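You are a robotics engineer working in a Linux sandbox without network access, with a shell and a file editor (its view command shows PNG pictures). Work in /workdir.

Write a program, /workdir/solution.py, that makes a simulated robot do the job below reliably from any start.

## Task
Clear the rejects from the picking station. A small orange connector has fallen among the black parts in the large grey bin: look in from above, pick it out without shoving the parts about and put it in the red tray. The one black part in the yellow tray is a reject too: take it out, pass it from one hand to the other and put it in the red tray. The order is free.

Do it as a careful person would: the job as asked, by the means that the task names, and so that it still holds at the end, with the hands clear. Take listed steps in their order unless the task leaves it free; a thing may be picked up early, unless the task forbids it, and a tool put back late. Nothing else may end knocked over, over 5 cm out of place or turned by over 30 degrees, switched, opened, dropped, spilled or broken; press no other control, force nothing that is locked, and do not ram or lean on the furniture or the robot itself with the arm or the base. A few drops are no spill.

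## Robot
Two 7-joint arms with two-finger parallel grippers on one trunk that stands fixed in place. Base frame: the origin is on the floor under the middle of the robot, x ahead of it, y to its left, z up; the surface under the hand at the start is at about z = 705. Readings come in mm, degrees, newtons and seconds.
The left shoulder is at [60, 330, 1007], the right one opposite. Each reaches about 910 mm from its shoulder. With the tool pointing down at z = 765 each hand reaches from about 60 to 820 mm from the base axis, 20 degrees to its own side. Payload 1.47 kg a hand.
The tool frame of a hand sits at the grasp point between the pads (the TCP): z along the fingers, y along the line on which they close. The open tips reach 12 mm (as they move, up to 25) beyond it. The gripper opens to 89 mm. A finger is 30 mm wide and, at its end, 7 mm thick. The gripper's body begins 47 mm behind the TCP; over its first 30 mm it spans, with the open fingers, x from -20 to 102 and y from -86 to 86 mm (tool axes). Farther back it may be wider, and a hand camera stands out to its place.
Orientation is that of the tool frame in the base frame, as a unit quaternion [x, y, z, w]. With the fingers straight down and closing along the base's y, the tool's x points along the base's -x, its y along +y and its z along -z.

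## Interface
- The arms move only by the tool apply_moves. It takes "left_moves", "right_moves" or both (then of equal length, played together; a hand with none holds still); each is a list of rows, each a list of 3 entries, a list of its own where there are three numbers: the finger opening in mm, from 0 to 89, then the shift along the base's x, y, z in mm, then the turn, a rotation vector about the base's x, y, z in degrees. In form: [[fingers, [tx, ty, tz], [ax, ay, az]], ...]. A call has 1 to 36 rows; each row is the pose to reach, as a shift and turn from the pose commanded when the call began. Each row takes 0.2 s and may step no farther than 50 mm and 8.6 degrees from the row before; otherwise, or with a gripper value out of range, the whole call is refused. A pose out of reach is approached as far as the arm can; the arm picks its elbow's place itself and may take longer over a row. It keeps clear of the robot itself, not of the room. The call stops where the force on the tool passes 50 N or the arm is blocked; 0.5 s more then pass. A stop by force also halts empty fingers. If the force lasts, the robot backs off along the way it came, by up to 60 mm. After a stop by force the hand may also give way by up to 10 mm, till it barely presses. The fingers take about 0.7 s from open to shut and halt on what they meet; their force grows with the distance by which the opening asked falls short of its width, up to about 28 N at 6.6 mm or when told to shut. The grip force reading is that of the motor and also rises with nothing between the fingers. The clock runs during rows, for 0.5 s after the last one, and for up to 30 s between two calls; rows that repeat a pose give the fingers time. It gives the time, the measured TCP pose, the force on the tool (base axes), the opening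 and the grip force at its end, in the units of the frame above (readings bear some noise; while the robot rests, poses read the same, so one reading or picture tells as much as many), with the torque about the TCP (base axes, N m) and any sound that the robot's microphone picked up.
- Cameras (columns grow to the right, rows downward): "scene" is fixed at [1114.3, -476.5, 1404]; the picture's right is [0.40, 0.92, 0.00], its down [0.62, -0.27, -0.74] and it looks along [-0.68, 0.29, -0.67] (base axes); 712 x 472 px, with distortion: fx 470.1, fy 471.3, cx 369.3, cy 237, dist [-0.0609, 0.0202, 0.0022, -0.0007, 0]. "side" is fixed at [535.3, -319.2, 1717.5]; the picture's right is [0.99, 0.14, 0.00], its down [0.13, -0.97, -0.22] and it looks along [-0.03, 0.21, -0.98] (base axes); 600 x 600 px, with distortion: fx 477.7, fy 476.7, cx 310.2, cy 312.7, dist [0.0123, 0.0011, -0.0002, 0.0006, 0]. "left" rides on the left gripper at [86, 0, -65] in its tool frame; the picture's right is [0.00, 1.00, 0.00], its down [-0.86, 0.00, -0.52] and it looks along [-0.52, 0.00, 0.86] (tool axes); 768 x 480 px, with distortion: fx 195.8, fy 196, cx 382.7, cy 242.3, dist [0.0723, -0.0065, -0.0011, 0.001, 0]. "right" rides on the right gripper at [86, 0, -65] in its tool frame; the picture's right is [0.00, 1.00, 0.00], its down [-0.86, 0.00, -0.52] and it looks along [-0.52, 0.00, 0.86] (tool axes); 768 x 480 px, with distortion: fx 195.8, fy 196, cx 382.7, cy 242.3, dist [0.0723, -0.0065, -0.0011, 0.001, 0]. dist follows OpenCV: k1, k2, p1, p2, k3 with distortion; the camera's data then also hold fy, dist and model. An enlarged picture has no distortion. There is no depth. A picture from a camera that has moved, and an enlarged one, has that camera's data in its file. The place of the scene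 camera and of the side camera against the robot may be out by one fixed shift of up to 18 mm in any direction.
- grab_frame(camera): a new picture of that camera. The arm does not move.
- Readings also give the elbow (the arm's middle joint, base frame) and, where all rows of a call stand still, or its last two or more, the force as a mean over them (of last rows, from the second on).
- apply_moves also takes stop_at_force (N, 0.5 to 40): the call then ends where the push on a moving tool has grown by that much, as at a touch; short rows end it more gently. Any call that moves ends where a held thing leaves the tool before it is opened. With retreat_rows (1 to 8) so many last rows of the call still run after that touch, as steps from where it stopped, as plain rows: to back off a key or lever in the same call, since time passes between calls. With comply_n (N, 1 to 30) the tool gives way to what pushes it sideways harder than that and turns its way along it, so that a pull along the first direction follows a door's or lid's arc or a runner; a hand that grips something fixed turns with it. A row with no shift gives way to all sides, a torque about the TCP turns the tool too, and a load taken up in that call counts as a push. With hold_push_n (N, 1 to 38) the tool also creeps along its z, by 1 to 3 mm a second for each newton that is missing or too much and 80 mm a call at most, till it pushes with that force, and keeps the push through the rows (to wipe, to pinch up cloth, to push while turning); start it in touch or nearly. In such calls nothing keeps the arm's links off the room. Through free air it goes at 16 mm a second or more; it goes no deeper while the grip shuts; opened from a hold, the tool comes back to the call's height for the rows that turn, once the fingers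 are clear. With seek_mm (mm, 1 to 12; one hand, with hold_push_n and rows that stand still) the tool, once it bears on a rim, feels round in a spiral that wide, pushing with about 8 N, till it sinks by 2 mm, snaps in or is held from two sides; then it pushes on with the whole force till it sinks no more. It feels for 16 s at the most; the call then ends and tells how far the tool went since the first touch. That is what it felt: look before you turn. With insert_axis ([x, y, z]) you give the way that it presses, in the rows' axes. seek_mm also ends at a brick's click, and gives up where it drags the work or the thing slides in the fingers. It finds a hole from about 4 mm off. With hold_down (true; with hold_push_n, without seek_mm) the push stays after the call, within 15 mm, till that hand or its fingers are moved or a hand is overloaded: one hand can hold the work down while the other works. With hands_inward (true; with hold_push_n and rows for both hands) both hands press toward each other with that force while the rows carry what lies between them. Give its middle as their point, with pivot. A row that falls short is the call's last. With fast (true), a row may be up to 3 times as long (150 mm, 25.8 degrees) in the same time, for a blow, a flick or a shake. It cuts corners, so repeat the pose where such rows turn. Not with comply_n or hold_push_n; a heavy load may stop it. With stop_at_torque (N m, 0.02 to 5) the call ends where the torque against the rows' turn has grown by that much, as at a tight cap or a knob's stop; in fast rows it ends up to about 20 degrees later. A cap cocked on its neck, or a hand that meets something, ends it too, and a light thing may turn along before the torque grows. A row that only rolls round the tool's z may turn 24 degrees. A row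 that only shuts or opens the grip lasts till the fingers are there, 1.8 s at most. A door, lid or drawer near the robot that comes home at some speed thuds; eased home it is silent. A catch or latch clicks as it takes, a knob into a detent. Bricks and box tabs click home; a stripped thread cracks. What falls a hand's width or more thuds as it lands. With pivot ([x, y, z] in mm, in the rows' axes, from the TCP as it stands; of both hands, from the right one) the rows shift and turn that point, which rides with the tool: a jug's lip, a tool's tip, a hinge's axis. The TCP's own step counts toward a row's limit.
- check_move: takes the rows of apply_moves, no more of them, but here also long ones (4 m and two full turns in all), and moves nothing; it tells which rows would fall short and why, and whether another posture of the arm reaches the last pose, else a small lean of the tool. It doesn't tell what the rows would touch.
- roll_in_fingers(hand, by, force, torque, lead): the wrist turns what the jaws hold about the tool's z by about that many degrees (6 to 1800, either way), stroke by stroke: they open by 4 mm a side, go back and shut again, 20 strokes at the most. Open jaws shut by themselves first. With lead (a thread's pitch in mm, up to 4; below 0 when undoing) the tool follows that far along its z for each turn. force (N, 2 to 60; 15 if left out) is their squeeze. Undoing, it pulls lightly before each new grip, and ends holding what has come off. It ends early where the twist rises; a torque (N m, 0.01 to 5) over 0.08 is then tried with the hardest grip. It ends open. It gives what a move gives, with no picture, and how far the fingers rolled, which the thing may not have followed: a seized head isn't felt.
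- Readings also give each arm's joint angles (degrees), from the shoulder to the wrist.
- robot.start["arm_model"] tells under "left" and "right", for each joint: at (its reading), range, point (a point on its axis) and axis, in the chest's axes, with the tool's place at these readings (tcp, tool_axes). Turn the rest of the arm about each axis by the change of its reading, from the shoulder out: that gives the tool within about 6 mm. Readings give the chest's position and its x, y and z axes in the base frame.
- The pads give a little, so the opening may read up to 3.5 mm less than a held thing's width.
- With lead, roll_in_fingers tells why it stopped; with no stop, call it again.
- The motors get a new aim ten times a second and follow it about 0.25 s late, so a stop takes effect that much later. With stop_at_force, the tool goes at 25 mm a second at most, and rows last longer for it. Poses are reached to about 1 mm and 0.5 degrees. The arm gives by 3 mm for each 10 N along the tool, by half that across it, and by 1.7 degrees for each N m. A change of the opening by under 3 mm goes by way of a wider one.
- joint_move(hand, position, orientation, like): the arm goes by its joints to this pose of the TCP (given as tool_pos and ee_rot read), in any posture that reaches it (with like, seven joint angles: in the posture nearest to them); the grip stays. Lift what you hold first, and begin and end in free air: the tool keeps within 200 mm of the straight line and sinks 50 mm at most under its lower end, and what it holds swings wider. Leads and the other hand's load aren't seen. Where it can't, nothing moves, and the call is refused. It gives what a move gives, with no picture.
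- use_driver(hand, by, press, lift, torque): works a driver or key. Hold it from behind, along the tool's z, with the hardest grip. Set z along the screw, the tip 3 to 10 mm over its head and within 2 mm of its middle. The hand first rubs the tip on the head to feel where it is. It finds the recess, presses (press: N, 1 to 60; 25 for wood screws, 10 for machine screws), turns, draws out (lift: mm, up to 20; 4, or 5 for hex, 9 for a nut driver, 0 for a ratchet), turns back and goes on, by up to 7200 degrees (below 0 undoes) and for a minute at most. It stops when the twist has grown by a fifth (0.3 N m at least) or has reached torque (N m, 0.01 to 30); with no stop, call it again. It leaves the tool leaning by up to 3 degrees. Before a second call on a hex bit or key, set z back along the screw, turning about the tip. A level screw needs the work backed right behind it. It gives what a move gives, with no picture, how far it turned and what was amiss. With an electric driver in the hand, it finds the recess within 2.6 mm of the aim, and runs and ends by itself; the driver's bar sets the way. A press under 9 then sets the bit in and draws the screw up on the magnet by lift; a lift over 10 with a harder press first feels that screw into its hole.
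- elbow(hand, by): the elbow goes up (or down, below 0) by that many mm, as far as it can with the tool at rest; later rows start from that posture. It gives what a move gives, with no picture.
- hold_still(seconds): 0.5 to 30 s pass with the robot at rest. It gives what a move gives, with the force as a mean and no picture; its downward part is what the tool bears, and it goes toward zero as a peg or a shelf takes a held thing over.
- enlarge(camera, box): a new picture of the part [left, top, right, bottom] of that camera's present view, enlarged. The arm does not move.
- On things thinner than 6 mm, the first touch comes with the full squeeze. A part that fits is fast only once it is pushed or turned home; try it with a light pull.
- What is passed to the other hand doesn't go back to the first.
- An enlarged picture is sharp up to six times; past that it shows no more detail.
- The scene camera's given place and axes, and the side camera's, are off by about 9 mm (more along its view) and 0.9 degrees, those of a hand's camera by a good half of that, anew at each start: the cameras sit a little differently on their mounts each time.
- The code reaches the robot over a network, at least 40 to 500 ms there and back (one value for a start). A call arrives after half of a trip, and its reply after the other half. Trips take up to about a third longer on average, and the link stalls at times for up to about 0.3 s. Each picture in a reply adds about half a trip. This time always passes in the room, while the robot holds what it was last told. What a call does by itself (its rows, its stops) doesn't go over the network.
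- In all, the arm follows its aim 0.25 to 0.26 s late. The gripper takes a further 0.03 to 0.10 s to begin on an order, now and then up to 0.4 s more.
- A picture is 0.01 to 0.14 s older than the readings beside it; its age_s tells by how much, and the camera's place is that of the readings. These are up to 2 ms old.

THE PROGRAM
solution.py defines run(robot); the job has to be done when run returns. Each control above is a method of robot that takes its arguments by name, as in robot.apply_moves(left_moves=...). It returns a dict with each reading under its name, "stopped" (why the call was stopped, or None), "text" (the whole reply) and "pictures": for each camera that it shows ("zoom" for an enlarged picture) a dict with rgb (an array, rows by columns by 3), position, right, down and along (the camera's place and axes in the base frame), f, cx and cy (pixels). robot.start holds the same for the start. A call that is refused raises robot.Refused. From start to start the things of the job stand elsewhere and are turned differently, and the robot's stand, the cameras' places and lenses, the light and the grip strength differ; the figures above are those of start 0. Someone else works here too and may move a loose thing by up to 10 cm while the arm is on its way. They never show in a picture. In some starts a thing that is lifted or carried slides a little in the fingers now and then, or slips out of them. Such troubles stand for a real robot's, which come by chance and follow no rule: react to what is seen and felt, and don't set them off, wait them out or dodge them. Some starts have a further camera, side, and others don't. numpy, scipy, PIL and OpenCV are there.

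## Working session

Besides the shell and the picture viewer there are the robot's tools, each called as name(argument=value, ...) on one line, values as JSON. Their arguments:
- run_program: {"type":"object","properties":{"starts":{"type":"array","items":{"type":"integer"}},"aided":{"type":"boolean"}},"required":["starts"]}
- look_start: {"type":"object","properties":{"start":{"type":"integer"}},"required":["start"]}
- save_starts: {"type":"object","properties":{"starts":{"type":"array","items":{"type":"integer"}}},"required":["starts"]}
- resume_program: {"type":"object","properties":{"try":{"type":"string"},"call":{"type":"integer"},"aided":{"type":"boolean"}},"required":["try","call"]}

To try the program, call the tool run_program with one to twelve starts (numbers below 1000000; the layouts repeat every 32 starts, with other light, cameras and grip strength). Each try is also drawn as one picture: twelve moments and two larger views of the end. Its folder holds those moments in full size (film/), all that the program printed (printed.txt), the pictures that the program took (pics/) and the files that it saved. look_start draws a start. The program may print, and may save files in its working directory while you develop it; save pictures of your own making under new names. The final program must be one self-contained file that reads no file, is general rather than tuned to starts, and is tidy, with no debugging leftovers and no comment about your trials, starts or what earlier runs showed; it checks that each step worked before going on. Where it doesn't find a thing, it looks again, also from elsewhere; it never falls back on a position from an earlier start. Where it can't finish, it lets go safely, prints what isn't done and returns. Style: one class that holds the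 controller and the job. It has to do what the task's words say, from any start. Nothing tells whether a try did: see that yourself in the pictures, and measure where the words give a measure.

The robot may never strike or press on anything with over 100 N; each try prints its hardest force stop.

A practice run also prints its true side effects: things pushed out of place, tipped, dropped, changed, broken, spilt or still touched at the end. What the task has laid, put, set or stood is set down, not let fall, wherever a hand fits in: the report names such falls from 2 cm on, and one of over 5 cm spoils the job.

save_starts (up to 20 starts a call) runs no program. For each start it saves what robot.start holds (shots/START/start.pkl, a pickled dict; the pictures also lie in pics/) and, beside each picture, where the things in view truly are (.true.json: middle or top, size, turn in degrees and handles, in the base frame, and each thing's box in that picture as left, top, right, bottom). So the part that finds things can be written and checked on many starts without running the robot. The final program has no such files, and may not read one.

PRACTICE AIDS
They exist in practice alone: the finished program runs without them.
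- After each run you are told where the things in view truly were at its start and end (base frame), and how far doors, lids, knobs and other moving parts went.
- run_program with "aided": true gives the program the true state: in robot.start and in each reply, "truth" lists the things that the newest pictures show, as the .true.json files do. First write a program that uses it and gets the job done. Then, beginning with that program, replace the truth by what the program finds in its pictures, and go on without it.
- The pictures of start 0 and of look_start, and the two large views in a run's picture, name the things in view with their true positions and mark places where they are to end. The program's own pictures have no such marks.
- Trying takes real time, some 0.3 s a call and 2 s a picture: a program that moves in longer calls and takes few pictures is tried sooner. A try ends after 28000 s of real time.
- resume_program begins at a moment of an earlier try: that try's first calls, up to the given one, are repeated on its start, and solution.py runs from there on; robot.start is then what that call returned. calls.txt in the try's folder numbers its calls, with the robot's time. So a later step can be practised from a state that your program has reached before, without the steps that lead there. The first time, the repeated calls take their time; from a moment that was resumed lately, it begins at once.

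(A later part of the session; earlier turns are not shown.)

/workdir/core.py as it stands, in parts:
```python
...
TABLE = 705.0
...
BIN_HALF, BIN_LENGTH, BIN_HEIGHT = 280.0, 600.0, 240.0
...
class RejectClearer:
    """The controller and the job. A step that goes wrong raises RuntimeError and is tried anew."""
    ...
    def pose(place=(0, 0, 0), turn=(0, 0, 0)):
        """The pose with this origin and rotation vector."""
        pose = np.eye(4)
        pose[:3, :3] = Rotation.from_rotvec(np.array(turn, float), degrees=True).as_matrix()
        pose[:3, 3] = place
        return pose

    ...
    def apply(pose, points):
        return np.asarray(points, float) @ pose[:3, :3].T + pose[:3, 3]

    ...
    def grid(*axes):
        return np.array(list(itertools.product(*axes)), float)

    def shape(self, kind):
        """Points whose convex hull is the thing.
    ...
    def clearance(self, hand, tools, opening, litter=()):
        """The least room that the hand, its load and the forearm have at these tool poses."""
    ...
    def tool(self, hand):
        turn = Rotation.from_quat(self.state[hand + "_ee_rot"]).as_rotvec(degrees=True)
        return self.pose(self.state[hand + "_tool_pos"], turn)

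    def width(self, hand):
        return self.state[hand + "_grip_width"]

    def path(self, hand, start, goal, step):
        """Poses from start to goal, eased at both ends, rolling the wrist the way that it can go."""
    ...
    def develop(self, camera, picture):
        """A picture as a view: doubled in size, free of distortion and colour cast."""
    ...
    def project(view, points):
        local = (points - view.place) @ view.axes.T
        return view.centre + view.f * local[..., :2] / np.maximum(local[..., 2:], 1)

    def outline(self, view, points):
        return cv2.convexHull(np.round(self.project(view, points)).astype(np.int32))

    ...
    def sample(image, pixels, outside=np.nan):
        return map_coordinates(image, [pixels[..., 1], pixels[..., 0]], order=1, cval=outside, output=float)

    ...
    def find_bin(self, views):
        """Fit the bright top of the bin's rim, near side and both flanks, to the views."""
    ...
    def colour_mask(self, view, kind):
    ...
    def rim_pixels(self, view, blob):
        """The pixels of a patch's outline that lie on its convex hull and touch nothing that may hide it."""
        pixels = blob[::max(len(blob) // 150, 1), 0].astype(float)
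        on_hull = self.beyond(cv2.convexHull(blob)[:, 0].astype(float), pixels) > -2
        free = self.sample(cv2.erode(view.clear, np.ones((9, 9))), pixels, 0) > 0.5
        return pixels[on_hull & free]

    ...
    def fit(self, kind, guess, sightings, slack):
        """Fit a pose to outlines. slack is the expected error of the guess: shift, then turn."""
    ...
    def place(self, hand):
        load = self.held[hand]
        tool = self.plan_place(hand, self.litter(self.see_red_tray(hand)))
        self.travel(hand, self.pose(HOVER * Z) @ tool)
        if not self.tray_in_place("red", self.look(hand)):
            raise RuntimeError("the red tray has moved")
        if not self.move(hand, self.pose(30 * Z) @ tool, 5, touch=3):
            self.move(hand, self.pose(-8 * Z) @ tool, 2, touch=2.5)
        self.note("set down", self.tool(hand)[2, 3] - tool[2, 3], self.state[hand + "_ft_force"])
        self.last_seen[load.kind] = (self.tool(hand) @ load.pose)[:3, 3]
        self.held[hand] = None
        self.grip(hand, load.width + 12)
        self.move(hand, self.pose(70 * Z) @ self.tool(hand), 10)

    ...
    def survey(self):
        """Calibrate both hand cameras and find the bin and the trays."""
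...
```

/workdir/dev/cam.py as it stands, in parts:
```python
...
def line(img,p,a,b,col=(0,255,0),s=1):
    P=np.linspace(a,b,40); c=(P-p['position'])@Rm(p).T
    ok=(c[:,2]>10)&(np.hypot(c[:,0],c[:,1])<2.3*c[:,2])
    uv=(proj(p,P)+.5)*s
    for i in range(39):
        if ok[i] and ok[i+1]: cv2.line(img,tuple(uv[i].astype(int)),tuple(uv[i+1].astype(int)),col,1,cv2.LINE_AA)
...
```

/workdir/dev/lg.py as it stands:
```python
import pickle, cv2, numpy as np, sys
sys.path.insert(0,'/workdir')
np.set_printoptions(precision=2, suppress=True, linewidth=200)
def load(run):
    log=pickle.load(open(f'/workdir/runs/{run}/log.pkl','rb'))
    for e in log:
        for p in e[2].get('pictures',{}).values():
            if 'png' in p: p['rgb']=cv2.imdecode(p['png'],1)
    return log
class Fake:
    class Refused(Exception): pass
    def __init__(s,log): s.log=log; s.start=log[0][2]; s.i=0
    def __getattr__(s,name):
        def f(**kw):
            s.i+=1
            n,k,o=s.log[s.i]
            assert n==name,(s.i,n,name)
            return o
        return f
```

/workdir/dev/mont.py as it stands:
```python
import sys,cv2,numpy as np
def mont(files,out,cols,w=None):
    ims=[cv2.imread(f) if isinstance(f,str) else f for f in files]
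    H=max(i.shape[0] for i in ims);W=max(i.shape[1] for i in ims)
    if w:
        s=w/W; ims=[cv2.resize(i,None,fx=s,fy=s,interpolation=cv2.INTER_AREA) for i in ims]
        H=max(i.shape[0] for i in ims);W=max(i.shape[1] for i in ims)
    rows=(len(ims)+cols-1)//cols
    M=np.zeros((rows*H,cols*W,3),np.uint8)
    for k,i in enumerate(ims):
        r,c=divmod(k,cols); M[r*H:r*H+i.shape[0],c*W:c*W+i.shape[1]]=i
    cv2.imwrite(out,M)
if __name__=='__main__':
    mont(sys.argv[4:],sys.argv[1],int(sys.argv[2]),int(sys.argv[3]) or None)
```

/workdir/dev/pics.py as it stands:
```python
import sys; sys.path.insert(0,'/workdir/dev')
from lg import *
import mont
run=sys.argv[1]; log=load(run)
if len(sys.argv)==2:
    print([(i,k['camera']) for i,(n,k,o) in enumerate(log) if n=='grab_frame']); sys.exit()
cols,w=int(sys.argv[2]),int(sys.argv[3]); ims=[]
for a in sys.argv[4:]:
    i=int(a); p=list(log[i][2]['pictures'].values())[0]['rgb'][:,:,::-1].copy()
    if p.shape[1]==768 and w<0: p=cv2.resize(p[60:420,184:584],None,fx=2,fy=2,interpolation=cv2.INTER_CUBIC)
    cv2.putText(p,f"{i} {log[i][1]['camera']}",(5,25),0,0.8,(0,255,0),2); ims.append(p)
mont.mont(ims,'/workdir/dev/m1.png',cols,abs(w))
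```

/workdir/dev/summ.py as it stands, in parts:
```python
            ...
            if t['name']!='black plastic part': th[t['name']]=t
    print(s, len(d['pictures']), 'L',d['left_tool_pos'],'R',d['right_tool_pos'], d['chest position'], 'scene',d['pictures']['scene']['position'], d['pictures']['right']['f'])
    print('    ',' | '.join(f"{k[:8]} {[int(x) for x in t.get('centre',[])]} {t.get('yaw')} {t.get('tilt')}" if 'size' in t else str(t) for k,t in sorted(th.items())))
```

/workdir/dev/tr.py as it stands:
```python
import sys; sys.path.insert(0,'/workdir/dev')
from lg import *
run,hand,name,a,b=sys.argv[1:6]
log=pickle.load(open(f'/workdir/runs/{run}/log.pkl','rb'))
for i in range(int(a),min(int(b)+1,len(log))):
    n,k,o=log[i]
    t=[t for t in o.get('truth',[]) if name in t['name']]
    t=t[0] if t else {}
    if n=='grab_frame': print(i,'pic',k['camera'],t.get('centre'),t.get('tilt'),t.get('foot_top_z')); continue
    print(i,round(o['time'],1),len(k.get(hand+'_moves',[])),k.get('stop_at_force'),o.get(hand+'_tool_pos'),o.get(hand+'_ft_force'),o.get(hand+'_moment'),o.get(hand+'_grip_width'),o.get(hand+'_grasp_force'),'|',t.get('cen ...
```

```bash
cd /workdir && cat > dev/slide.py <<'E'
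import sys; sys.path.insert(0,'/workdir/dev')
from lg import *
from scipy.spatial.transform import Rotation as R
for run in sys.argv[1:]:
    log=pickle.load(open(f'/workdir/runs/{run}/log.pkl','rb')); print('==',run)
    last={}
    for i,(n,k,o) in enumerate(log):
        if 'time' not in o: continue
        for hand in ('left','right'):
            f=np.linalg.norm(o[hand+'_ft_force'])
            if f>3: print('   force',i,hand,o[hand+'_ft_force'],o[hand+'_tool_pos'])
            if o[hand+'_grasp_force']<5: last.pop(hand,0); continue
            for t in o.get('truth',[]):
                if 'conn' in t['name'] or 'crack' in t['name']:
                    d=R.from_quat(o[hand+'_ee_rot']).inv().apply(np.subtract(t['centre'],o[hand+'_tool_pos']))
                    if np.linalg.norm(d)<60:
                        if hand not in last or np.linalg.norm(d-last[hand])>1.8:
                            print('  ',i,o['time'],hand,t['name'][:7],d.round(0),'tilt',t['tilt'],'h',np.diff(t['foot_top_z']),'w',o[hand+'_grip_width'],'new' if hand not in last else 'SLIDE'); last[hand]=d
E
python3 dev/slide.py 006_start4 007_start{1,2,3,6,7,8,9,10,11,17}; python3 dev/pics.py 007_start2 3 -450 47 49 51 53 65 69
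```

```text
== 006_start4
   21 43.8 right orange  [11.  1. 20.] tilt 98 h [54.] w 30.0 new
   26 53.5 right orange  [10. -0. 25.] tilt 90 h [52.] w 30.0 SLIDE
   29 59.2 right orange  [ 9.  0. 30.] tilt 90 h [40.] w 30.0 SLIDE
   31 62.1 right orange  [ 8.  0. 33.] tilt 90 h [44.] w 30.0 SLIDE
   47 94.8 left cracked [ 2. -0. 10.] tilt 0 h [40.] w 61.0 new
   force 59 left [-2.7, 1.5, 0.3] [388.6, -40.2, 866.3]
   force 59 right [3.5, -2.0, -1.1] [390.3, -48.4, 865.4]
   59 114.6 right cracked [-0. -0. -2.] tilt 90 h [85.] w 61.6 new
   82 159.7 right cracked [ 1. -0.  4.] tilt 180 h [40.] w 60.5 SLIDE
== 007_start1
   21 44.2 right orange  [14. -0. 17.] tilt 96 h [54.] w 30.1 new
   56 110.7 left cracked [ 1.  0. 10.] tilt 0 h [40.] w 60.4 new
   force 68 left [-2.6, 1.3, 3.3] [390.3, -38.9, 866.1]
   force 68 right [2.6, -1.9, -0.6] [390.9, -47.0, 865.3]
   68 130.3 right cracked [-0.  0. -2.] tilt 89 h [83.] w 61.6 new
   78 156.2 right orange  [-58.  11.   6.] tilt 90 h [30.] w 61.6 SLIDE
   78 156.2 right cracked [ 0. -1. -2.] tilt 179 h [42.] w 61.6 SLIDE
== 007_start2
   force 21 right [-0.3, -1.1, 3.2] [841.4, -255.2, 829.3]
   21 47.5 right orange  [18. -1. 23.] tilt 110 h [62.] w 33.6 new
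   force 48 left [-2.6, -4.1, 0.3] [516.5, 28.6, 850.3]
   68 145.2 left cracked [ 3. -2.  9.] tilt 1 h [40.] w 63.9 new
   force 72 left [0.8, -0.1, 3.1] [391.7, -38.3, 869.4]
   72 153.3 left cracked [ 7. -2. 11.] tilt 76 h [86.] w 64.9 SLIDE
   force 74 left [-0.1, 0.2, 3.5] [391.0, -38.7, 869.7]
== 007_start3
   21 45.2 right orange  [24. -0. 14.] tilt 97 h [53.] w 30.1 new
   47 98.1 left cracked [ 1. -0. 10.] tilt 0 h [40.] w 60.8 new
   59 118.7 right cracked [-1. -0. -4.] tilt 90 h [63.] w 61.6 new
== 007_start6
   21 44.0 right orange  [14. -0. 18.] tilt 97 h [54.] w 30.1 new
   47 95.4 left cracked [ 1.  0. 10.] tilt 0 h [40.] w 61.6 new
   force 59 right [2.8, -1.3, -0.5] [388.8, -48.9, 864.2]
   59 115.1 right cracked [ 2.  0. -0.] tilt 90 h [85.] w 61.1 new
   69 141.3 right orange  [-58.  12.   6.] tilt 90 h [30.] w 61.1 SLIDE
   69 141.3 right cracked [ 2. -0.  0.] tilt 180 h [40.] w 61.1 SLIDE
== 007_start7
   21 46.2 right orange  [15.  0. 18.] tilt 98 h [54.] w 30.5 new
   47 99.6 left cracked [ 1. -0. 10.] tilt 0 h [40.] w 61.0 new
   59 121.4 right cracked [ 0. -0. -1.] tilt 90 h [65.] w 61.7 new
== 007_start8
   21 54.4 right orange  [13. -0. 18.] tilt 96 h [53.] w 29.9 new
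   56 136.1 left cracked [ 1. -1.  9.] tilt 0 h [40.] w 60.2 new
   69 164.5 right cracked [-2. -0. -0.] tilt 84 h [90.] w 61.7 new
   79 195.2 right orange  [-56.   9.   7.] tilt 90 h [30.] w 61.7 SLIDE
   79 195.2 right cracked [-2. -0. -0.] tilt 173 h [47.] w 61.7 SLIDE
== 007_start9
   21 44.6 right orange  [11.  1. 17.] tilt 97 h [54.] w 29.8 new
   27 56.0 right orange  [12.  1. 19.] tilt 90 h [47.] w 29.8 SLIDE
   force 39 left [-1.8, -2.5, 0.9] [522.3, 29.2, 850.2]
   47 98.1 left cracked [4. 1. 9.] tilt 0 h [40.] w 60.9 new
   60 120.5 right cracked [ 1. -0.  1.] tilt 90 h [61.] w 61.8 new
== 007_start10
   21 46.1 right orange  [18.  0. 16.] tilt 98 h [54.] w 30.5 new
   25 52.2 right orange  [16.  0. 20.] tilt 90 h [54.] w 30.2 SLIDE
   27 58.1 right orange  [15. -0. 23.] tilt 90 h [52.] w 30.2 SLIDE
   29 61.3 right orange  [16.  0. 25.] tilt 90 h [45.] w 30.2 SLIDE
   47 98.0 left cracked [-0.  1. 10.] tilt 0 h [40.] w 61.9 new
   59 119.0 right cracked [-0.  1. -1.] tilt 90 h [80.] w 61.6 new
== 007_start11
   21 49.5 right orange  [ 8. -0. 17.] tilt 97 h [53.] w 30.1 new
   47 106.3 left cracked [ 1. -0. 11.] tilt 0 h [40.] w 60.5 new
   force 59 left [-3.2, 2.3, 0.9] [389.7, -40.2, 866.3]
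   force 59 right [3.7, -3.1, -0.3] [391.1, -50.4, 866.4]
   59 129.0 right cracked [-0.  0. -1.] tilt 90 h [82.] w 61.5 new
   69 157.1 right orange  [-55.  11.   6.] tilt 90 h [30.] w 61.5 SLIDE
   69 157.1 right cracked [-1.  0. -1.] tilt 179 h [41.] w 61.5 SLIDE
== 007_start17
   21 47.0 right orange  [18.  0. 17.] tilt 97 h [54.] w 30.1 new
   25 53.4 right orange  [16.  0. 19.] tilt 90 h [56.] w 30.1 SLIDE
   56 116.3 left cracked [ 1.  0. 10.] tilt 0 h [40.] w 60.6 new
   force 68 left [-2.1, 0.7, 2.4] [389.8, -40.1, 865.9]
   68 138.1 right cracked [ 0. -0. -2.] tilt 90 h [65.] w 61.4 new
   78 163.6 right orange  [-45. -12.  24.] tilt 90 h [30.] w 61.3 SLIDE
   78 163.6 right cracked [ 0.  0. -1.] tilt 176 h [46.] w 61.3 SLIDE
```

View /workdir/dev/m1.png

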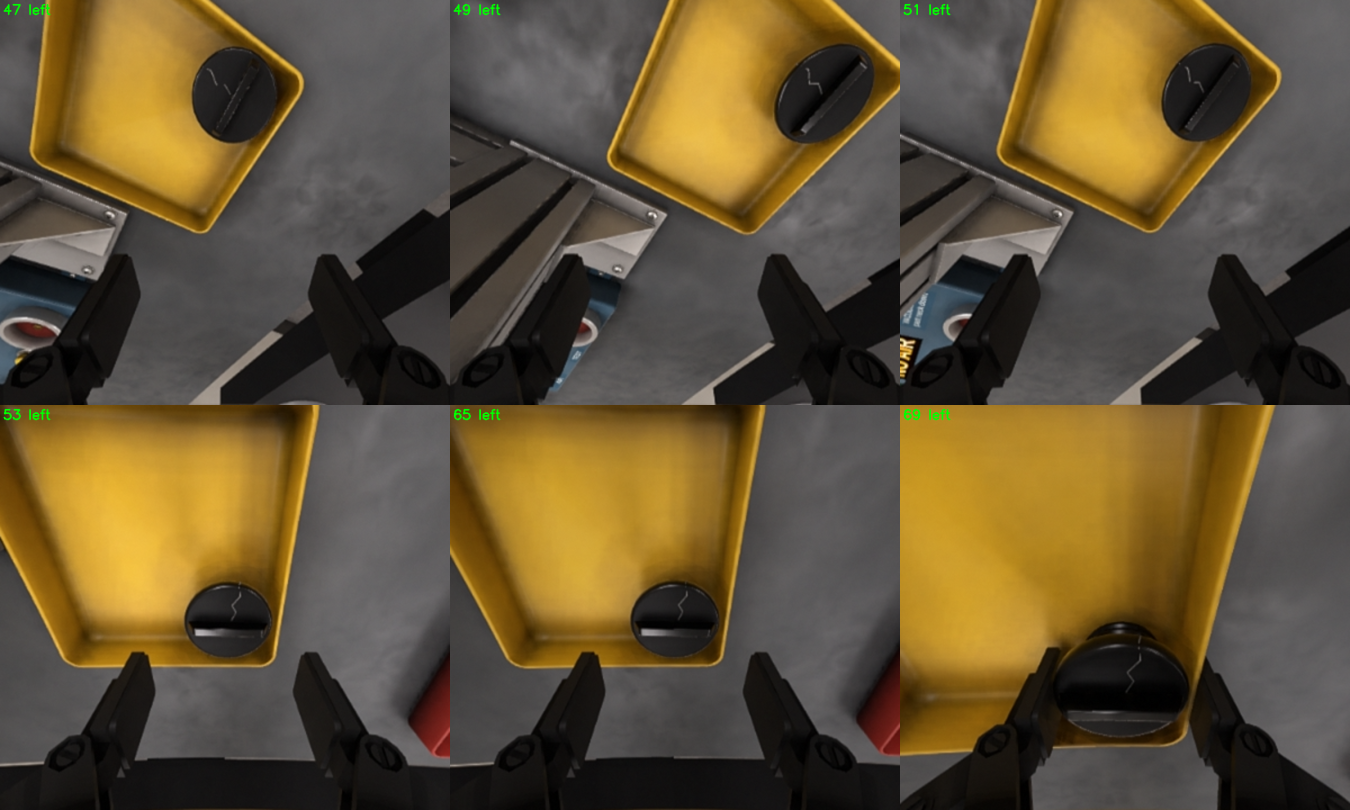

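```bash
cd /workdir && for s in 1 2 3 6 7 8 9 10 11 17; do echo == $s; grep -E "mount|bin|connector" runs/007_start$s/notes.txt | grep -v gripped | cut -c1-120 | sed 's/^\[[0-9]* [0-9]*s\]//' | awk '/mount|bin/{printf "%s", $0; if($1=="bin")print ""; next} /located|refined|place/{print}'; done; python3 - <<'E'
import sys; sys.path.insert(0,'/workdir/dev')
from lg import *
import core
for run,i in (('007_start2',48),('007_start9',39)):
    log=load(run); job=core.RejectClearer(Fake(log)); job.survey()
    job.state.update(log[i][2]); T=job.tool('left'); print(T[:3].round(2), job.bin[:3,3], job.clearance('left',[T],89))
    print(job.apply(T,[[0,86,-60],[0,-86,-60],[0,-52,10],[0,-75,-40]]))
E
```

```text
== 1
 mount left [0.67 0.79 8.94] 0.74 mount right [-1.52  0.46 -3.55] 0.69 bin [ 698.79 -292.47    1.03] 0.71
 located connector [ 852.25 -249.98  813.44] [0.93 0.26 0.26] [-0.19 -0.24  0.95] 0.48
 refined connector [ 852.43 -249.65  813.25] [0.93 0.26 0.27] [-0.21 -0.22  0.95] 0.58
 place connector [ 517.98 -249.17  739.82] [0.99 0.1  0.13] [ 0.13  0.01 -0.99] 1.48 13.64 0
== 2
 mount left [-0.16 -0.09 -1.56] 0.71 mount right [0.25 1.9  5.11] 0.72 bin [ 699.52 -256.93   -0.52] 0.61
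 located connector [ 852.02 -249.14  813.45] [0.94 0.25 0.24] [-0.18 -0.22  0.96] 0.44
 refined connector [ 852.03 -249.    813.51] [0.94 0.25 0.24] [-0.19 -0.21  0.96] 0.44
 place connector [ 377.48 -341.65  742.52] [0.99 0.04 0.14] [ 0.14  0.01 -0.99] 0.31 21.37 12
== 3
 mount left [  5.29   1.5  -11.46] 0.70 mount right [-1.89 -1.09  7.19] 0.66 bin [ 700.48 -270.62    0.58] 0.74
 located connector [ 847.82 -244.58  811.86] [0.94 0.25 0.22] [-0.17 -0.21  0.96] 0.48
 refined connector [ 848.06 -245.57  809.86] [0.95 0.25 0.17] [-0.12 -0.23  0.97] 0.84
 place connector [ 380.88 -337.05  739.26] [ 0.98 -0.05  0.18] [ 0.18 -0.01 -0.98] 0.31 21.34 9
== 6
 mount left [-8.37  1.86  5.92] 0.63 mount right [4.02 1.72 3.29] 0.70 bin [ 701.08 -234.94   -0.11] 0.76
 located connector [ 851.58 -196.79  812.47] [0.95 0.24 0.21] [-0.16 -0.22  0.96] 0.38
 refined connector [ 851.63 -196.79  812.61] [0.94 0.25 0.23] [-0.17 -0.23  0.96] 0.41
 place connector [ 448.68 -212.72  740.55] [0.96 0.19 0.2 ] [ 0.19  0.04 -0.98] 1.97 13.37 0
== 7
 mount left [1.96 3.53 5.52] 0.74 mount right [-3.77  1.48  3.99] 0.67 bin [ 699.72 -320.91    0.5 ] 0.68
 located connector [ 849.31 -248.07  812.98] [0.94 0.25 0.23] [-0.17 -0.22  0.96] 0.31
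 refined connector [ 849.46 -248.02  812.93] [0.93 0.25 0.25] [-0.2  -0.22  0.95] 0.40
 place connector [ 551.13 -209.74  740.6 ] [0.98 0.14 0.12] [ 0.12  0.02 -0.99] 1.61 13.49 0
== 8
 mount left [-2.37  5.63  2.77] 0.78 mount right [-0.8   4.86 -4.33] 0.80 bin [ 703.98 -290.08    0.42] 0.52
 located connector [ 853.68 -248.39  813.29] [0.94 0.25 0.21] [-0.16 -0.22  0.96] 0.45
 refined connector [ 853.69 -248.32  813.49] [0.94 0.25 0.23] [-0.17 -0.22  0.96] 0.42
 place connector [ 363.53 -302.46  739.81] [0.98 0.1  0.19] [ 0.19  0.02 -0.98] 0.45 21.48 3
== 9
 mount left [ 2.21  4.46 -6.16] 0.78 mount right [-4.08 -0.47  7.8 ] 0.60 bin [ 705.2  -255.02    0.02] 0.42
 located connector [ 854.16 -247.19  812.63] [0.94 0.25 0.22] [-0.16 -0.22  0.96] 0.45
 refined connector [ 854.07 -247.45  812.81] [0.95 0.25 0.2 ] [-0.14 -0.24  0.96] 0.52
 place connector [ 566.46 -199.85  740.45] [0.97 0.11 0.22] [ 0.22  0.03 -0.97] 1.56 14.03 0
== 10
 mount left [-3.37 -1.5   9.86] 0.72 mount right [-3.3  -0.1   5.97] 0.58 bin [ 701.31 -333.25   -0.86] 0.82
 located connector [ 848.99 -299.43  810.57] [0.95 0.24 0.19] [-0.14 -0.21  0.97] 0.51
 refined connector [ 849.28 -299.26  810.43] [0.94 0.25 0.23] [-0.18 -0.21  0.96] 0.57
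 place connector [ 447.6  -312.37  739.62] [ 0.99 -0.02  0.16] [ 0.16 -0.   -0.99] 0.99 14.68 0
== 11
 mount left [-2.16 -1.94 -2.01] 0.62 mount right [-0.44  6.55 -6.12] 0.75 bin [ 706.16 -294.75    0.07] 0.68
 located connector [ 852.1  -248.13  812.27] [0.95 0.25 0.21] [-0.15 -0.22  0.96] 0.33
 refined connector [ 852.29 -247.64  812.69] [0.93 0.25 0.26] [-0.22 -0.18  0.96] 0.54
 place connector [ 318.92 -296.79  740.58] [0.99 0.05 0.16] [ 0.16  0.01 -0.99] 0.58 21.36 18
== 17
 mount left [-5.07  3.69 19.77] 0.79 mount right [-0.33 -1.17  3.32] 0.73 bin [ 698.49 -389.5    -0.25] 0.66
 located connector [ 848.87 -345.35  811.68] [0.95 0.25 0.2 ] [-0.15 -0.21  0.97] 0.53
 refined connector [ 848.83 -345.62  811.34] [0.95 0.25 0.18] [-0.12 -0.23  0.97] 0.66
 place connector [ 342.39 -410.56  740.1 ] [0.85 0.47 0.23] [ 0.2   0.11 -0.97] 2.84 28.47 3
[[  0.5   -0.87   0.   516.5 ]
 [ -0.87  -0.5    0.01  28.6 ]
 [ -0.    -0.01  -1.   850.3 ]] [ 699.52 -256.93  705.  ] 39.42879914371582
[[441.65 -14.38 909.85]
 [590.99  70.95 910.75]
 [561.68  54.45 840.57]
 [581.5   65.6  890.69]]
[[  0.49  -0.87   0.   522.3 ]
 [ -0.87  -0.49   0.01  29.2 ]
 [ -0.01  -0.01  -1.   850.2 ]] [ 705.2  -255.02  705.  ] 40.19404273986123
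[[447.35 -13.77 909.63]
 [597.06  70.89 910.77]
 [567.58  54.9  840.54]
 [587.52  65.69 890.69]]
```

```bash
cd /workdir && cat > dev/t14.py <<'E'
import sys; sys.path.insert(0,'/workdir/dev')
from lg import *
import core, mont
def ortho(job,view,p,z,xr,yr,res=1.5):
    xs=np.arange(xr[1],xr[0],-res); ys=np.arange(yr[1],yr[0],-res)
    P=np.stack(np.broadcast_arrays(xs[:,None],ys[None,:],z),-1).astype(float)
    uv=job.project(view,P).astype(np.float32)
    g=cv2.remap(view.value*np.where(view.clear,1,0.2).astype(np.float32),uv[...,0],uv[...,1],cv2.INTER_LINEAR)
    return cv2.cvtColor((np.clip(g*1.3,0,1)*255).astype(np.uint8),cv2.COLOR_GRAY2BGR)
ims=[]
for run in ('007_start2','007_start7','007_start9'):
    log=load(run); job=core.RejectClearer(Fake(log)); job.survey()
    for i,h in ((0,'left'),(0,'right'),(9,'right')):
        p=log[i][2]['pictures'][h]; v=job.develop(h,p)
        im=ortho(job,v,p,945,(640,1040),(-660,90))
        for y in (-570,-10): cv2.line(im,(int((90-y)/1.5),250),(int((90-y)/1.5),266),(0,255,0),1)
        ims.append(im)
mont.mont(ims,'dev/m1.png',3,0)
E
python3 dev/t14.py
```

```text
(no output)
```

View /workdir/dev/m1.png

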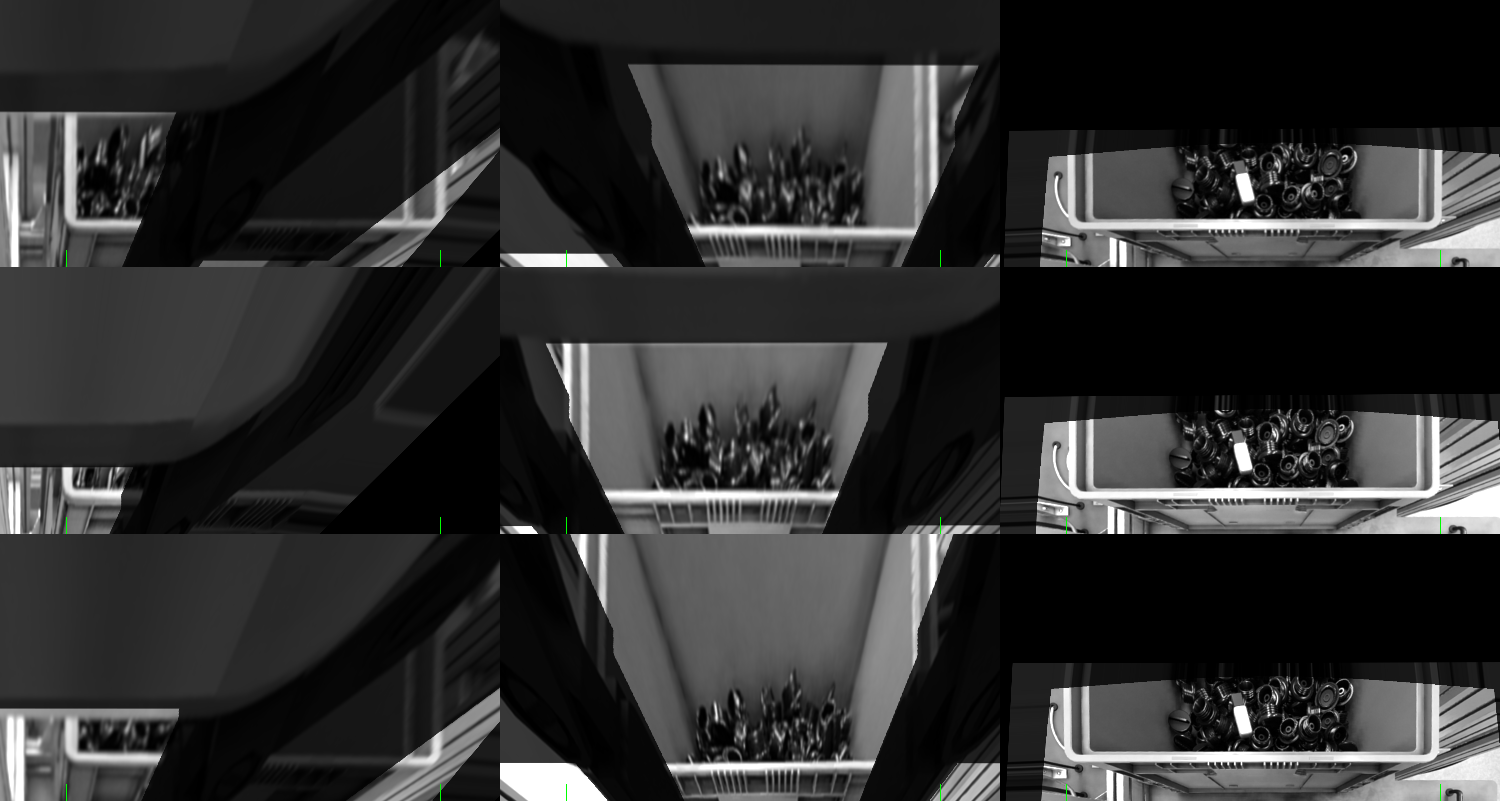

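```bash
cd /workdir && cat > dev/t15.py <<'E'
import sys,glob; sys.path.insert(0,'/workdir/dev')
from lg import *
import core, mont
for run in sorted(glob.glob('runs/00[67]*')):
    log=load(run[5:]); job=core.RejectClearer(Fake(log)); job.survey()
    dy=[t for t in log[0][2]['truth'] if 'yellow tray' in t['name']][0]['centre'][1]+40
    v=job.develop('right',log[9][2]['pictures']['right']); out=[]
    for h in (266,269,272,275,278):
        core.BIN_HALF=h; n=[]; job.note=lambda *a:n.append(a); job.find_bin([v]); out.append(f"{n[0][1][0]:.0f} {n[0][1][1]-dy:.0f} {n[0][1][2]:.1f} {n[0][2]:.2f}")
    print(run[5:],dy,' | '.join(out))
E
python3 dev/t15.py
```

```text
006_start0 0.0 701 -279 0.7 1.33 | 705 -308 0.3 1.17 | 703 -292 -0.1 1.33 | 703 -289 0.9 1.36 | 702 -291 0.1 1.37
006_start4 50.0 704 -298 0.0 1.15 | 704 -293 -0.1 1.15 | 703 -292 0.2 1.14 | 705 -290 -0.0 1.11 | 704 -284 -0.1 1.10
007_start1 0.0 703 -307 0.7 1.27 | 705 -318 1.6 1.22 | 703 -292 1.0 1.36 | 703 -294 1.0 1.36 | 703 -294 0.8 1.36
007_start10 -50.0 699 -290 -0.7 1.34 | 700 -288 -0.9 1.34 | 700 -292 -1.0 1.33 | 699 -291 -0.2 1.25 | 700 -321 0.1 1.18
007_start11 0.0 702 -281 0.2 1.26 | 705 -270 0.0 1.22 | 703 -293 -0.5 1.36 | 705 -290 0.2 1.36 | 706 -266 0.2 1.21
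007_start17 -100.0 701 -256 -0.4 1.22 | 699 -280 -0.5 1.37 | 699 -281 -0.2 1.32 | 699 -283 -0.2 1.22 | 700 -287 0.0 1.16
007_start2 0.0 702 -305 0.1 1.31 | 705 -310 -0.1 1.14 | 705 -291 -0.1 1.33 | 705 -288 -0.1 1.33 | 704 -291 -0.3 1.33
007_start3 0.0 699 -286 -0.4 1.17 | 698 -284 -0.1 1.33 | 698 -282 -0.1 1.33 | 699 -283 -0.1 1.33 | 699 -251 0.0 1.17
007_start6 50.0 703 -299 -0.1 1.20 | 702 -316 -0.3 1.29 | 702 -315 -0.0 1.27 | 702 -286 -0.3 1.20 | 702 -283 -0.3 1.20
007_start7 0.0 701 -316 0.7 1.21 | 701 -291 0.5 1.32 | 701 -290 0.6 1.37 | 699 -290 0.2 1.37 | 701 -322 0.3 1.21
007_start8 0.0 704 -276 0.1 1.35 | 707 -314 -0.1 1.23 | 707 -290 0.1 1.36 | 706 -287 0.4 1.36 | 705 -289 -0.4 1.35
007_start9 0.0 705 -300 -0.4 1.35 | 708 -275 0.1 1.16 | 706 -287 0.5 1.27 | 704 -283 -0.0 1.32 | 705 -284 -0.4 1.32
```

```bash
cd /workdir && cat > dev/t15.py <<'E'
import sys,glob; sys.path.insert(0,'/workdir/dev')
from lg import *
import core, mont
rows=[];V=[]
for run in sorted(glob.glob('runs/00[67]*')):
    log=load(run[5:]); job=core.RejectClearer(Fake(log)); job.survey()
    dy=[t for t in log[0][2]['truth'] if 'yellow tray' in t['name']][0]['centre'][1]+40
    v=job.develop('right',log[9][2]['pictures']['right'])
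    ys=np.r_[np.arange(320,220,-0.25),np.arange(-220,-320,-0.25)]+dy-290
    P=np.stack(np.broadcast_arrays(np.linspace(730,790,40)[:,None],ys[None,:],945),-1).astype(float)
    g=job.sample(v.value,job.project(v,P),0); g[-2:]=1
    rows.append(g)
im=cv2.cvtColor((np.clip(np.vstack(rows),0,1)*255).astype(np.uint8),cv2.COLOR_GRAY2BGR)
for y in range(0,800,40): cv2.line(im,(y,0),(y,12),(0,255,0)); cv2.putText(im,str(int(320-y/4 if y<400 else -220-(y-400)/4)),(y+1,24),0,0.35,(0,255,0))
cv2.imwrite('dev/m1.png',im)
E
python3 dev/t15.py
```

```text
(no output)
```

View /workdir/dev/m1.png

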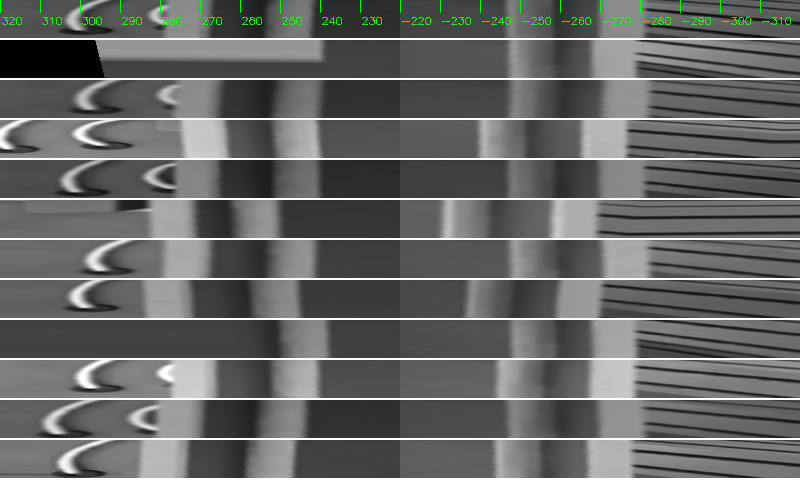

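```bash
cd /workdir && cat > dev/t15.py <<'E'
import sys,glob; sys.path.insert(0,'/workdir/dev')
from lg import *
import core, mont
from core import *
BIN_HALF=273
def find_bin(self, view):
        across, along = np.linspace(40 - BIN_HALF, BIN_HALF - 40, 24), np.linspace(25, 95, 8)
        pairs = [(self.grid((0,), across), self.grid((dark,), across)) for dark in (-11, 11)]
        for side, (bright, dark) in itertools.product((-1, 1), ((0, -11), (0, 15), (27, 15), (27, 40))):
            pairs.append([self.grid(along, (side * (BIN_HALF - inward),)) for inward in (bright, dark)])
        rim = np.concatenate(pairs, axis=1)
        rim = np.concatenate([rim, np.full((2, rim.shape[1], 1), BIN_HEIGHT)], axis=2)
        image = np.where(view.clear, np.log(view.value + 0.03), np.nan)

        def contrast(places, yaw):
            points = self.apply(self.pose(TABLE * Z, yaw * Z), rim)[:, None] + np.c_[places, np.zeros(len(places))][:, None]
            bright, dark = self.sample(image, self.project(view, points))
            return np.nan_to_num(np.tanh(3 * (bright - dark))).mean(1)

        places = self.grid(range(600, 800, 4), range(-520, -60, 4))
        scores = {yaw: contrast(places, yaw) for yaw in range(-8, 9, 2)}
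        yaw = max(scores, key=lambda key: scores[key].max())
        best = np.r_[places[scores[yaw].argmax()], yaw]
        result = minimize(lambda x: -contrast(x[None, :2], x[2])[0], best, method="Nelder-Mead",
                          options={"initial_simplex": best + np.r_[[np.zeros(3)], np.diag([3, 3, 1])], "xatol": 0.1})
        S=np.max(list(scores.values()),0)
        return result.x,-result.fun,S[abs(places[:,1]-best[1])>14].max(),S[abs(places[:,0]-best[0])>14].max()
for run in sorted(glob.glob('runs/00[67]*')):
    log=load(run[5:]); job=core.RejectClearer(Fake(log)); job.survey()
    dy=[t for t in log[0][2]['truth'] if 'yellow tray' in t['name']][0]['centre'][1]+40
    v=job.develop('right',log[9][2]['pictures']['right']); out=[]
    x,*s=find_bin(job,v); print(run,x-[0,dy,0],np.array(s))
E
python3 dev/t15.py
```

```text
runs/006_start0 [ 702.89 -291.03   -0.03] [0.96 0.71 0.55]
runs/006_start4 [ 704.56 -293.28    0.7 ] [0.68 0.55 0.34]
runs/007_start1 [ 703.26 -293.15    0.75] [0.97 0.7  0.55]
runs/007_start10 [ 700.34 -288.53   -0.77] [0.95 0.7  0.56]
runs/007_start11 [ 702.31 -293.82   -0.05] [0.95 0.72 0.56]
runs/007_start17 [ 698.93 -280.83   -0.09] [0.93 0.7  0.56]
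runs/007_start2 [ 703.66 -291.89   -0.43] [0.96 0.73 0.57]
runs/007_start3 [ 699.39 -282.63   -0.37] [0.97 0.73 0.59]
runs/007_start6 [ 702.1  -292.66   -0.55] [0.83 0.71 0.43]
runs/007_start7 [ 700.62 -289.99   -0.1 ] [0.97 0.72 0.58]
runs/007_start8 [ 704.6  -292.04    0.41] [0.93 0.69 0.51]
runs/007_start9 [ 705.96 -287.99    0.02] [0.94 0.72 0.56]
```

```bash
cd /workdir && cat > dev/shove.py <<'E'
import sys; sys.path.insert(0,'/workdir/dev')
from lg import *
for run in sys.argv[1:]:
    log=pickle.load(open(f'/workdir/runs/{run}/log.pkl','rb'))
    g=[i for i,(n,k,o) in enumerate(log) if o.get('right_grasp_force',0)>5]
    if not g: print(run,'no grip'); continue
    g=g[0]
    get=lambda i:[t for t in log[i][2]['truth'] if 'black' in t['name'] and t['centre'][0]>720]
    a,b=get(g-3),get(g+3); out=[]
    for t in b:
        u=min(a,key=lambda u:np.linalg.norm(np.subtract(u['centre'],t['centre']))); d=np.subtract(t['centre'],u['centre'])
        if (1.8<np.linalg.norm(d)<20 or (abs(t['tilt']-u['tilt'])>2 and np.linalg.norm(d)<20)): out.append((u['centre'],d.tolist(),t['tilt']-u['tilt']))
    print(run,log[g][2]['right_tool_pos'],log[g][2]['right_grip_width'],log[g+2][2].get('right_grip_width'),out)
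E
python3 dev/shove.py 006_start{0,4} 007_start{1,2,3,6,7,8,9,10,11,17}; python3 dev/tr.py 007_start2 right conn 17 25 | cut -c1-200; python3 dev/pics.py 007_start2 3 -450 18 22 24
```

```text
006_start0 [845.3, -252.8, 827.4] 30.0 30.0 [([872.0, -314.0, 805.0], [-2.0, 3.0, -3.0], 2), ([825.0, -290.0, 791.0], [-2.0, -3.0, -1.0], -4)]
006_start4 [846.0, -201.4, 829.8] 30.0 30.0 []
007_start1 [845.4, -253.5, 827.2] 30.1 30.1 [([872.0, -314.0, 805.0], [-3.0, 1.0, -3.0], 0), ([825.0, -290.0, 791.0], [-2.0, -2.0, -1.0], -1)]
007_start2 [841.4, -255.2, 829.3] 33.6 32.4 [([872.0, -314.0, 805.0], [-3.0, 2.0, -5.0], 4), ([792.0, -240.0, 784.0], [2.0, 2.0, 0.0], -1), ([858.0, -194.0, 789.0], [0.0, 2.0, 1.0], 0), ([852.0, -238.0, 769.0], [1.0, 5.0, -1.0], -3), ([770.0, -277.0, 783.0], [6.0, -3.0, -9.0], 18), ([889.0, -149.0, 798.0], [0.0, 2.0, 0.0], -2)]
007_start3 [836.5, -249.9, 822.6] 30.1 30.1 [([872.0, -314.0, 805.0], [-4.0, 0.0, -4.0], 1), ([825.0, -290.0, 791.0], [-1.0, -12.0, -9.0], -3)]
007_start6 [844.0, -200.9, 827.2] 30.1 30.1 [([872.0, -264.0, 805.0], [-2.0, 3.0, -3.0], 2), ([825.0, -240.0, 791.0], [-4.0, -12.0, -4.0], -23)]
007_start7 [843.3, -252.0, 827.9] 30.5 30.5 [([872.0, -314.0, 805.0], [-2.0, 3.0, -3.0], 3), ([825.0, -290.0, 791.0], [-2.0, -5.0, -1.0], -6)]
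007_start8 [845.8, -251.8, 827.5] 29.9 29.9 [([872.0, -314.0, 805.0], [-3.0, 1.0, -3.0], 0)]
007_start9 [847.7, -251.6, 827.4] 29.8 29.8 [([872.0, -314.0, 805.0], [-2.0, 1.0, -3.0], -1)]
007_start10 [841.8, -301.7, 824.5] 30.5 30.2 [([871.0, -364.0, 805.0], [-3.0, 1.0, -4.0], 3), ([825.0, -340.0, 791.0], [-4.0, -3.0, -1.0], 1)]
007_start11 [849.4, -249.8, 829.0] 30.1 30.1 []
007_start17 [841.2, -350.0, 825.5] 30.1 30.1 [([872.0, -414.0, 805.0], [-3.0, 3.0, -3.0], 2), ([825.0, -390.0, 791.0], [-4.0, -12.0, -4.0], -21)]
17 39.1 8 None [843.3, -259.5, 885.9] [0.8, 0.5, -0.2] [-0.02, 0.0, 0.01] 45.7 0.1 | [864.0, -245.0, 817.0] 99 [790.0, 844.0]  
18 pic right [864.0, -245.0, 817.0] 99 [790.0, 844.0]
19 41.8 6 4 [842.0, -258.8, 863.9] [-0.3, 0.1, 0.4] [0.0, 0.05, -0.02] 45.7 0.1 | [864.0, -245.0, 817.0] 99 [790.0, 844.0]  
20 46.0 17 3 [841.1, -254.9, 827.1] [-0.7, 0.5, 0.2] [0.02, -0.02, 0.0] 45.7 0.1 | [864.0, -249.0, 814.0] 126 [784.0, 845.0]  
21 47.5 3 None [841.4, -255.2, 829.3] [-0.3, -1.1, 3.2] [0.02, -0.01, 0.0] 33.6 28.0 | [865.0, -245.0, 815.0] 110 [784.0, 846.0]  
22 pic right [865.0, -245.0, 815.0] 110 [784.0, 846.0]
23 50.8 10 None [843.2, -260.7, 886.3] [-0.7, -0.2, -0.3] [0.01, -0.02, -0.02] 32.4 27.8 | [867.0, -251.0, 871.0] 106 [840.0, 901.0]  
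24 pic right [867.0, -251.0, 871.0] 106 [840.0, 901.0]
25 54.1 9 None [767.8, -260.5, 1010.9] [0.0, 0.4, -1.1] [0.0, 0.06, 0.02] 32.1 27.8 | [795.0, -260.0, 999.0] 97 [965.0, 1032.0]  
```

View /workdir/dev/m1.png

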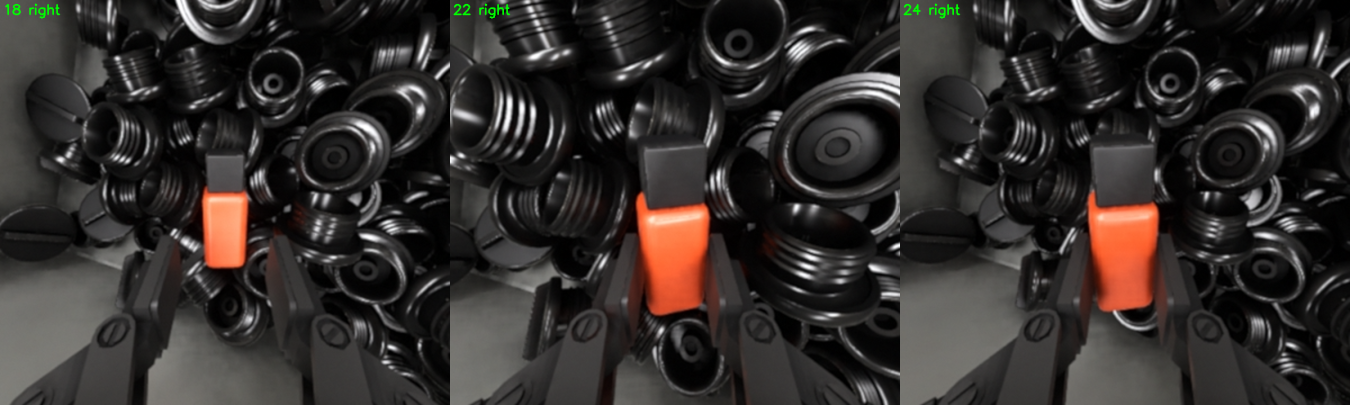

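```bash
cd /workdir && cat > dev/t16.py <<'E'
import sys,glob; sys.path.insert(0,'/workdir/dev')
from lg import *
import core, mont
from core import *
def gauge(self,view,load):
    own = SimpleNamespace(**vars(view))
    own.place, own.axes = self.apply(np.linalg.inv(view.tool), view.place), view.axes @ view.tool[:3, :3]
    points = self.apply(load.pose, self.shapes[load.kind])
    region = self.outline(own, (points[:, None] + self.grid((-14, 14), (0,), (-6, 18))).reshape(-1, 3))
    own.clear = view.clear_of_hand & cv2.fillConvexPoly(np.zeros_like(view.clear), region, 1)
    blobs = self.blobs(own, self.colour_mask(view, load.kind), 3000)
    if not blobs: return None,9,own,[]
    pixels = self.rim_pixels(own, blobs[0])
    if len(pixels)<20: return None,9,own,pixels
    pose, error = self.fit(load.kind, load.pose, [(own, pixels)], (6, 0.5, 6, 0.5, 10, 0.5))
    return pose,error,own,pixels
ims=[]
for run in sorted(glob.glob('runs/00[67]*')):
    log=load(run[5:]); job=core.RejectClearer(Fake(log)); job.survey()
    base={}
    for i,(n,k,o) in enumerate(log):
        if 'time' in o: job.state.update(o)
        if n!='grab_frame' or k['camera'] not in('left','right'): continue
        h=k['camera']
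        if job.state[h+'_grasp_force']<5: continue
        kind='connector' if job.width(h)<40 else 'part'
        t=[t for t in o['truth'] if ('conn' if kind=='connector' else 'crack') in t['name']]
        if not t: continue
        T=job.tool(h); d=job.apply(np.linalg.inv(T),t[0]['centre'])
        if (h,kind) not in base:
            base[h,kind]=0
            P=job.pose([0,0,17],(0,8,0)) if kind=='connector' else (job.pose([0,0,3],(180,0,0)) if h=='left' else job.pose([0,0,4]))
            L=SimpleNamespace(kind=kind,pose=P,width=job.width(h))
        base[h,kind]+=1
        if base[h,kind] not in {('right','connector'):(3,),('left','part'):(3,),('right','part'):(3,)}[h,kind]: continue
        job.held[h]=L
        v=job.develop(h,o['pictures'][h]); pose,e,own,px=gauge(job,v,L); job.held[h]=None
        if pose is None: print(run[5:],i,h,kind,'none'); continue
        c=job.apply(pose,[12.5,0,0] if kind=='connector' else [0,0,-7.5])
        print(run[5:],i,h,kind,'true',d.round(0),'err',(c-d).round(1),'tilt',round(np.degrees(np.arcsin(pose[2,0]))),round(e,2),len(px))
        if run[-1] in '0137' :
            im=cv2.cvtColor((np.clip(v.value,0,1)*255).astype(np.uint8),cv2.COLOR_GRAY2BGR)
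            for q in px: cv2.circle(im,tuple(q.astype(int)),2,(0,255,0),-1)
            cv2.polylines(im,[job.outline(own,job.apply(pose,job.shapes[kind]))],True,(0,0,255),1)
            ims.append(im[330:800,530:1000])
mont.mont(ims,'dev/m1.png',6,240)
E
python3 dev/t16.py
```

```text
006_start0 28 right connector true [13.  0. 21.] err [-2.6 -0.3 -8.1] tilt -8 0.19 51
006_start0 52 left part true [-0.  0.  9.] err [-2.  -0.2  3.1] tilt 3 0.58 40
006_start0 67 right part true [-0. -0. -2.] err [-3.2  0.1  2. ] tilt -5 0.38 94
006_start4 28 right connector true [10.  0. 25.] err [ -0.9  -0.2 -11.2] tilt -9 0.27 57
006_start4 52 left part true [ 2. -0. 10.] err [-3.5  0.   4.7] tilt 5 1.38 60
006_start4 67 right part true [-0. -0. -2.] err [-3.9  0.4  2.6] tilt -3 0.42 60
007_start1 28 right connector true [14.  0. 17.] err [-4.5 -0.4 -5.2] tilt -6 0.2 43
007_start1 61 left part true [ 1.  0. 10.] err [-3.9 -0.4  4.2] tilt 4 1.27 54
007_start1 76 right part true [ 0.  0. -2.] err [-4.  -0.4  3. ] tilt -4 0.31 60
007_start10 28 right connector true [15. -0. 23.] err [-1.2  0.5 -9.7] tilt -7 0.54 55
007_start10 52 left part true [ 0.  0. 10.] err [-3.  -0.2  3.5] tilt 3 1.07 56
007_start10 67 right part true [-1.  1. -0.] err [-5.1 -0.2  3. ] tilt -2 0.9 79
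007_start11 28 right connector none
007_start11 52 left part true [ 1. -1. 11.] err [-3.8  0.7  3.8] tilt 3 1.17 49
007_start11 67 right part true [-1.  0. -1.] err [-3.5 -0.4  2.9] tilt 0 0.19 110
007_start17 28 right connector true [17. -0. 19.] err [-3.3  0.5 -7.1] tilt -6 0.21 44
007_start17 61 left part true [ 1.  0. 10.] err [-2.2 -0.2  2.4] tilt 3 0.71 44
007_start17 76 right part true [-0.  0. -2.] err [-3.4  0.   2. ] tilt 1 0.78 27
007_start2 28 right connector true [18. -1. 24.] err [-1.6  0.5 -5.7] tilt -8 0.82 54
007_start2 73 left part true [ 7. -2. 11.] err [3.7 1.8 0.3] tilt -8 2.51 70
007_start3 28 right connector true [24. -0. 15.] err [-3.9  0.5 -3.6] tilt -6 0.3 38
007_start3 52 left part true [ 2. -0. 10.] err [-1.8 -0.1  1.8] tilt 3 0.54 61
007_start3 67 right part true [-0.  0. -4.] err [-4.6 -0.1  2.8] tilt 0 0.35 94
007_start6 28 right connector true [14.  0. 18.] err [-3.4 -0.4 -7.3] tilt -7 0.24 35
007_start6 52 left part true [ 1. -1.  9.] err [-3.1  0.6  3. ] tilt 1 1.22 67
007_start6 67 right part true [ 1. -0. -0.] err [-3.6  0.1  2.6] tilt -3 0.62 72
007_start7 28 right connector true [15.  0. 18.] err [-2.4 -0.2 -4.4] tilt -3 0.3 42
007_start7 52 left part true [ 1.  0. 10.] err [-2.7 -0.5  2.7] tilt 4 0.64 48
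007_start7 67 right part true [ 0. -0. -1.] err [ 1.8 -0.1 -7.5] tilt 3 0.78 40
007_start8 28 right connector true [13. -0. 17.] err [-4.1  0.1 -8.8] tilt -13 0.49 32
007_start8 62 left part true [ 0. -1.  9.] err [-4.5  0.8  7.5] tilt 0 1.23 60
007_start8 77 right part true [-2. -1. -1.] err [-3.8  0.7  3.5] tilt -7 0.3 99
007_start9 28 right connector true [12.  1. 19.] err [-2.  -0.5 -6. ] tilt -1 0.19 34
007_start9 53 left part true [ 4. -0.  9.] err [-3.6 -0.   3.3] tilt 3 0.5 93
007_start9 68 right part true [-1.  0.  0.] err [ 2.  -0.4 -7.1] tilt 3 1.77 43
```

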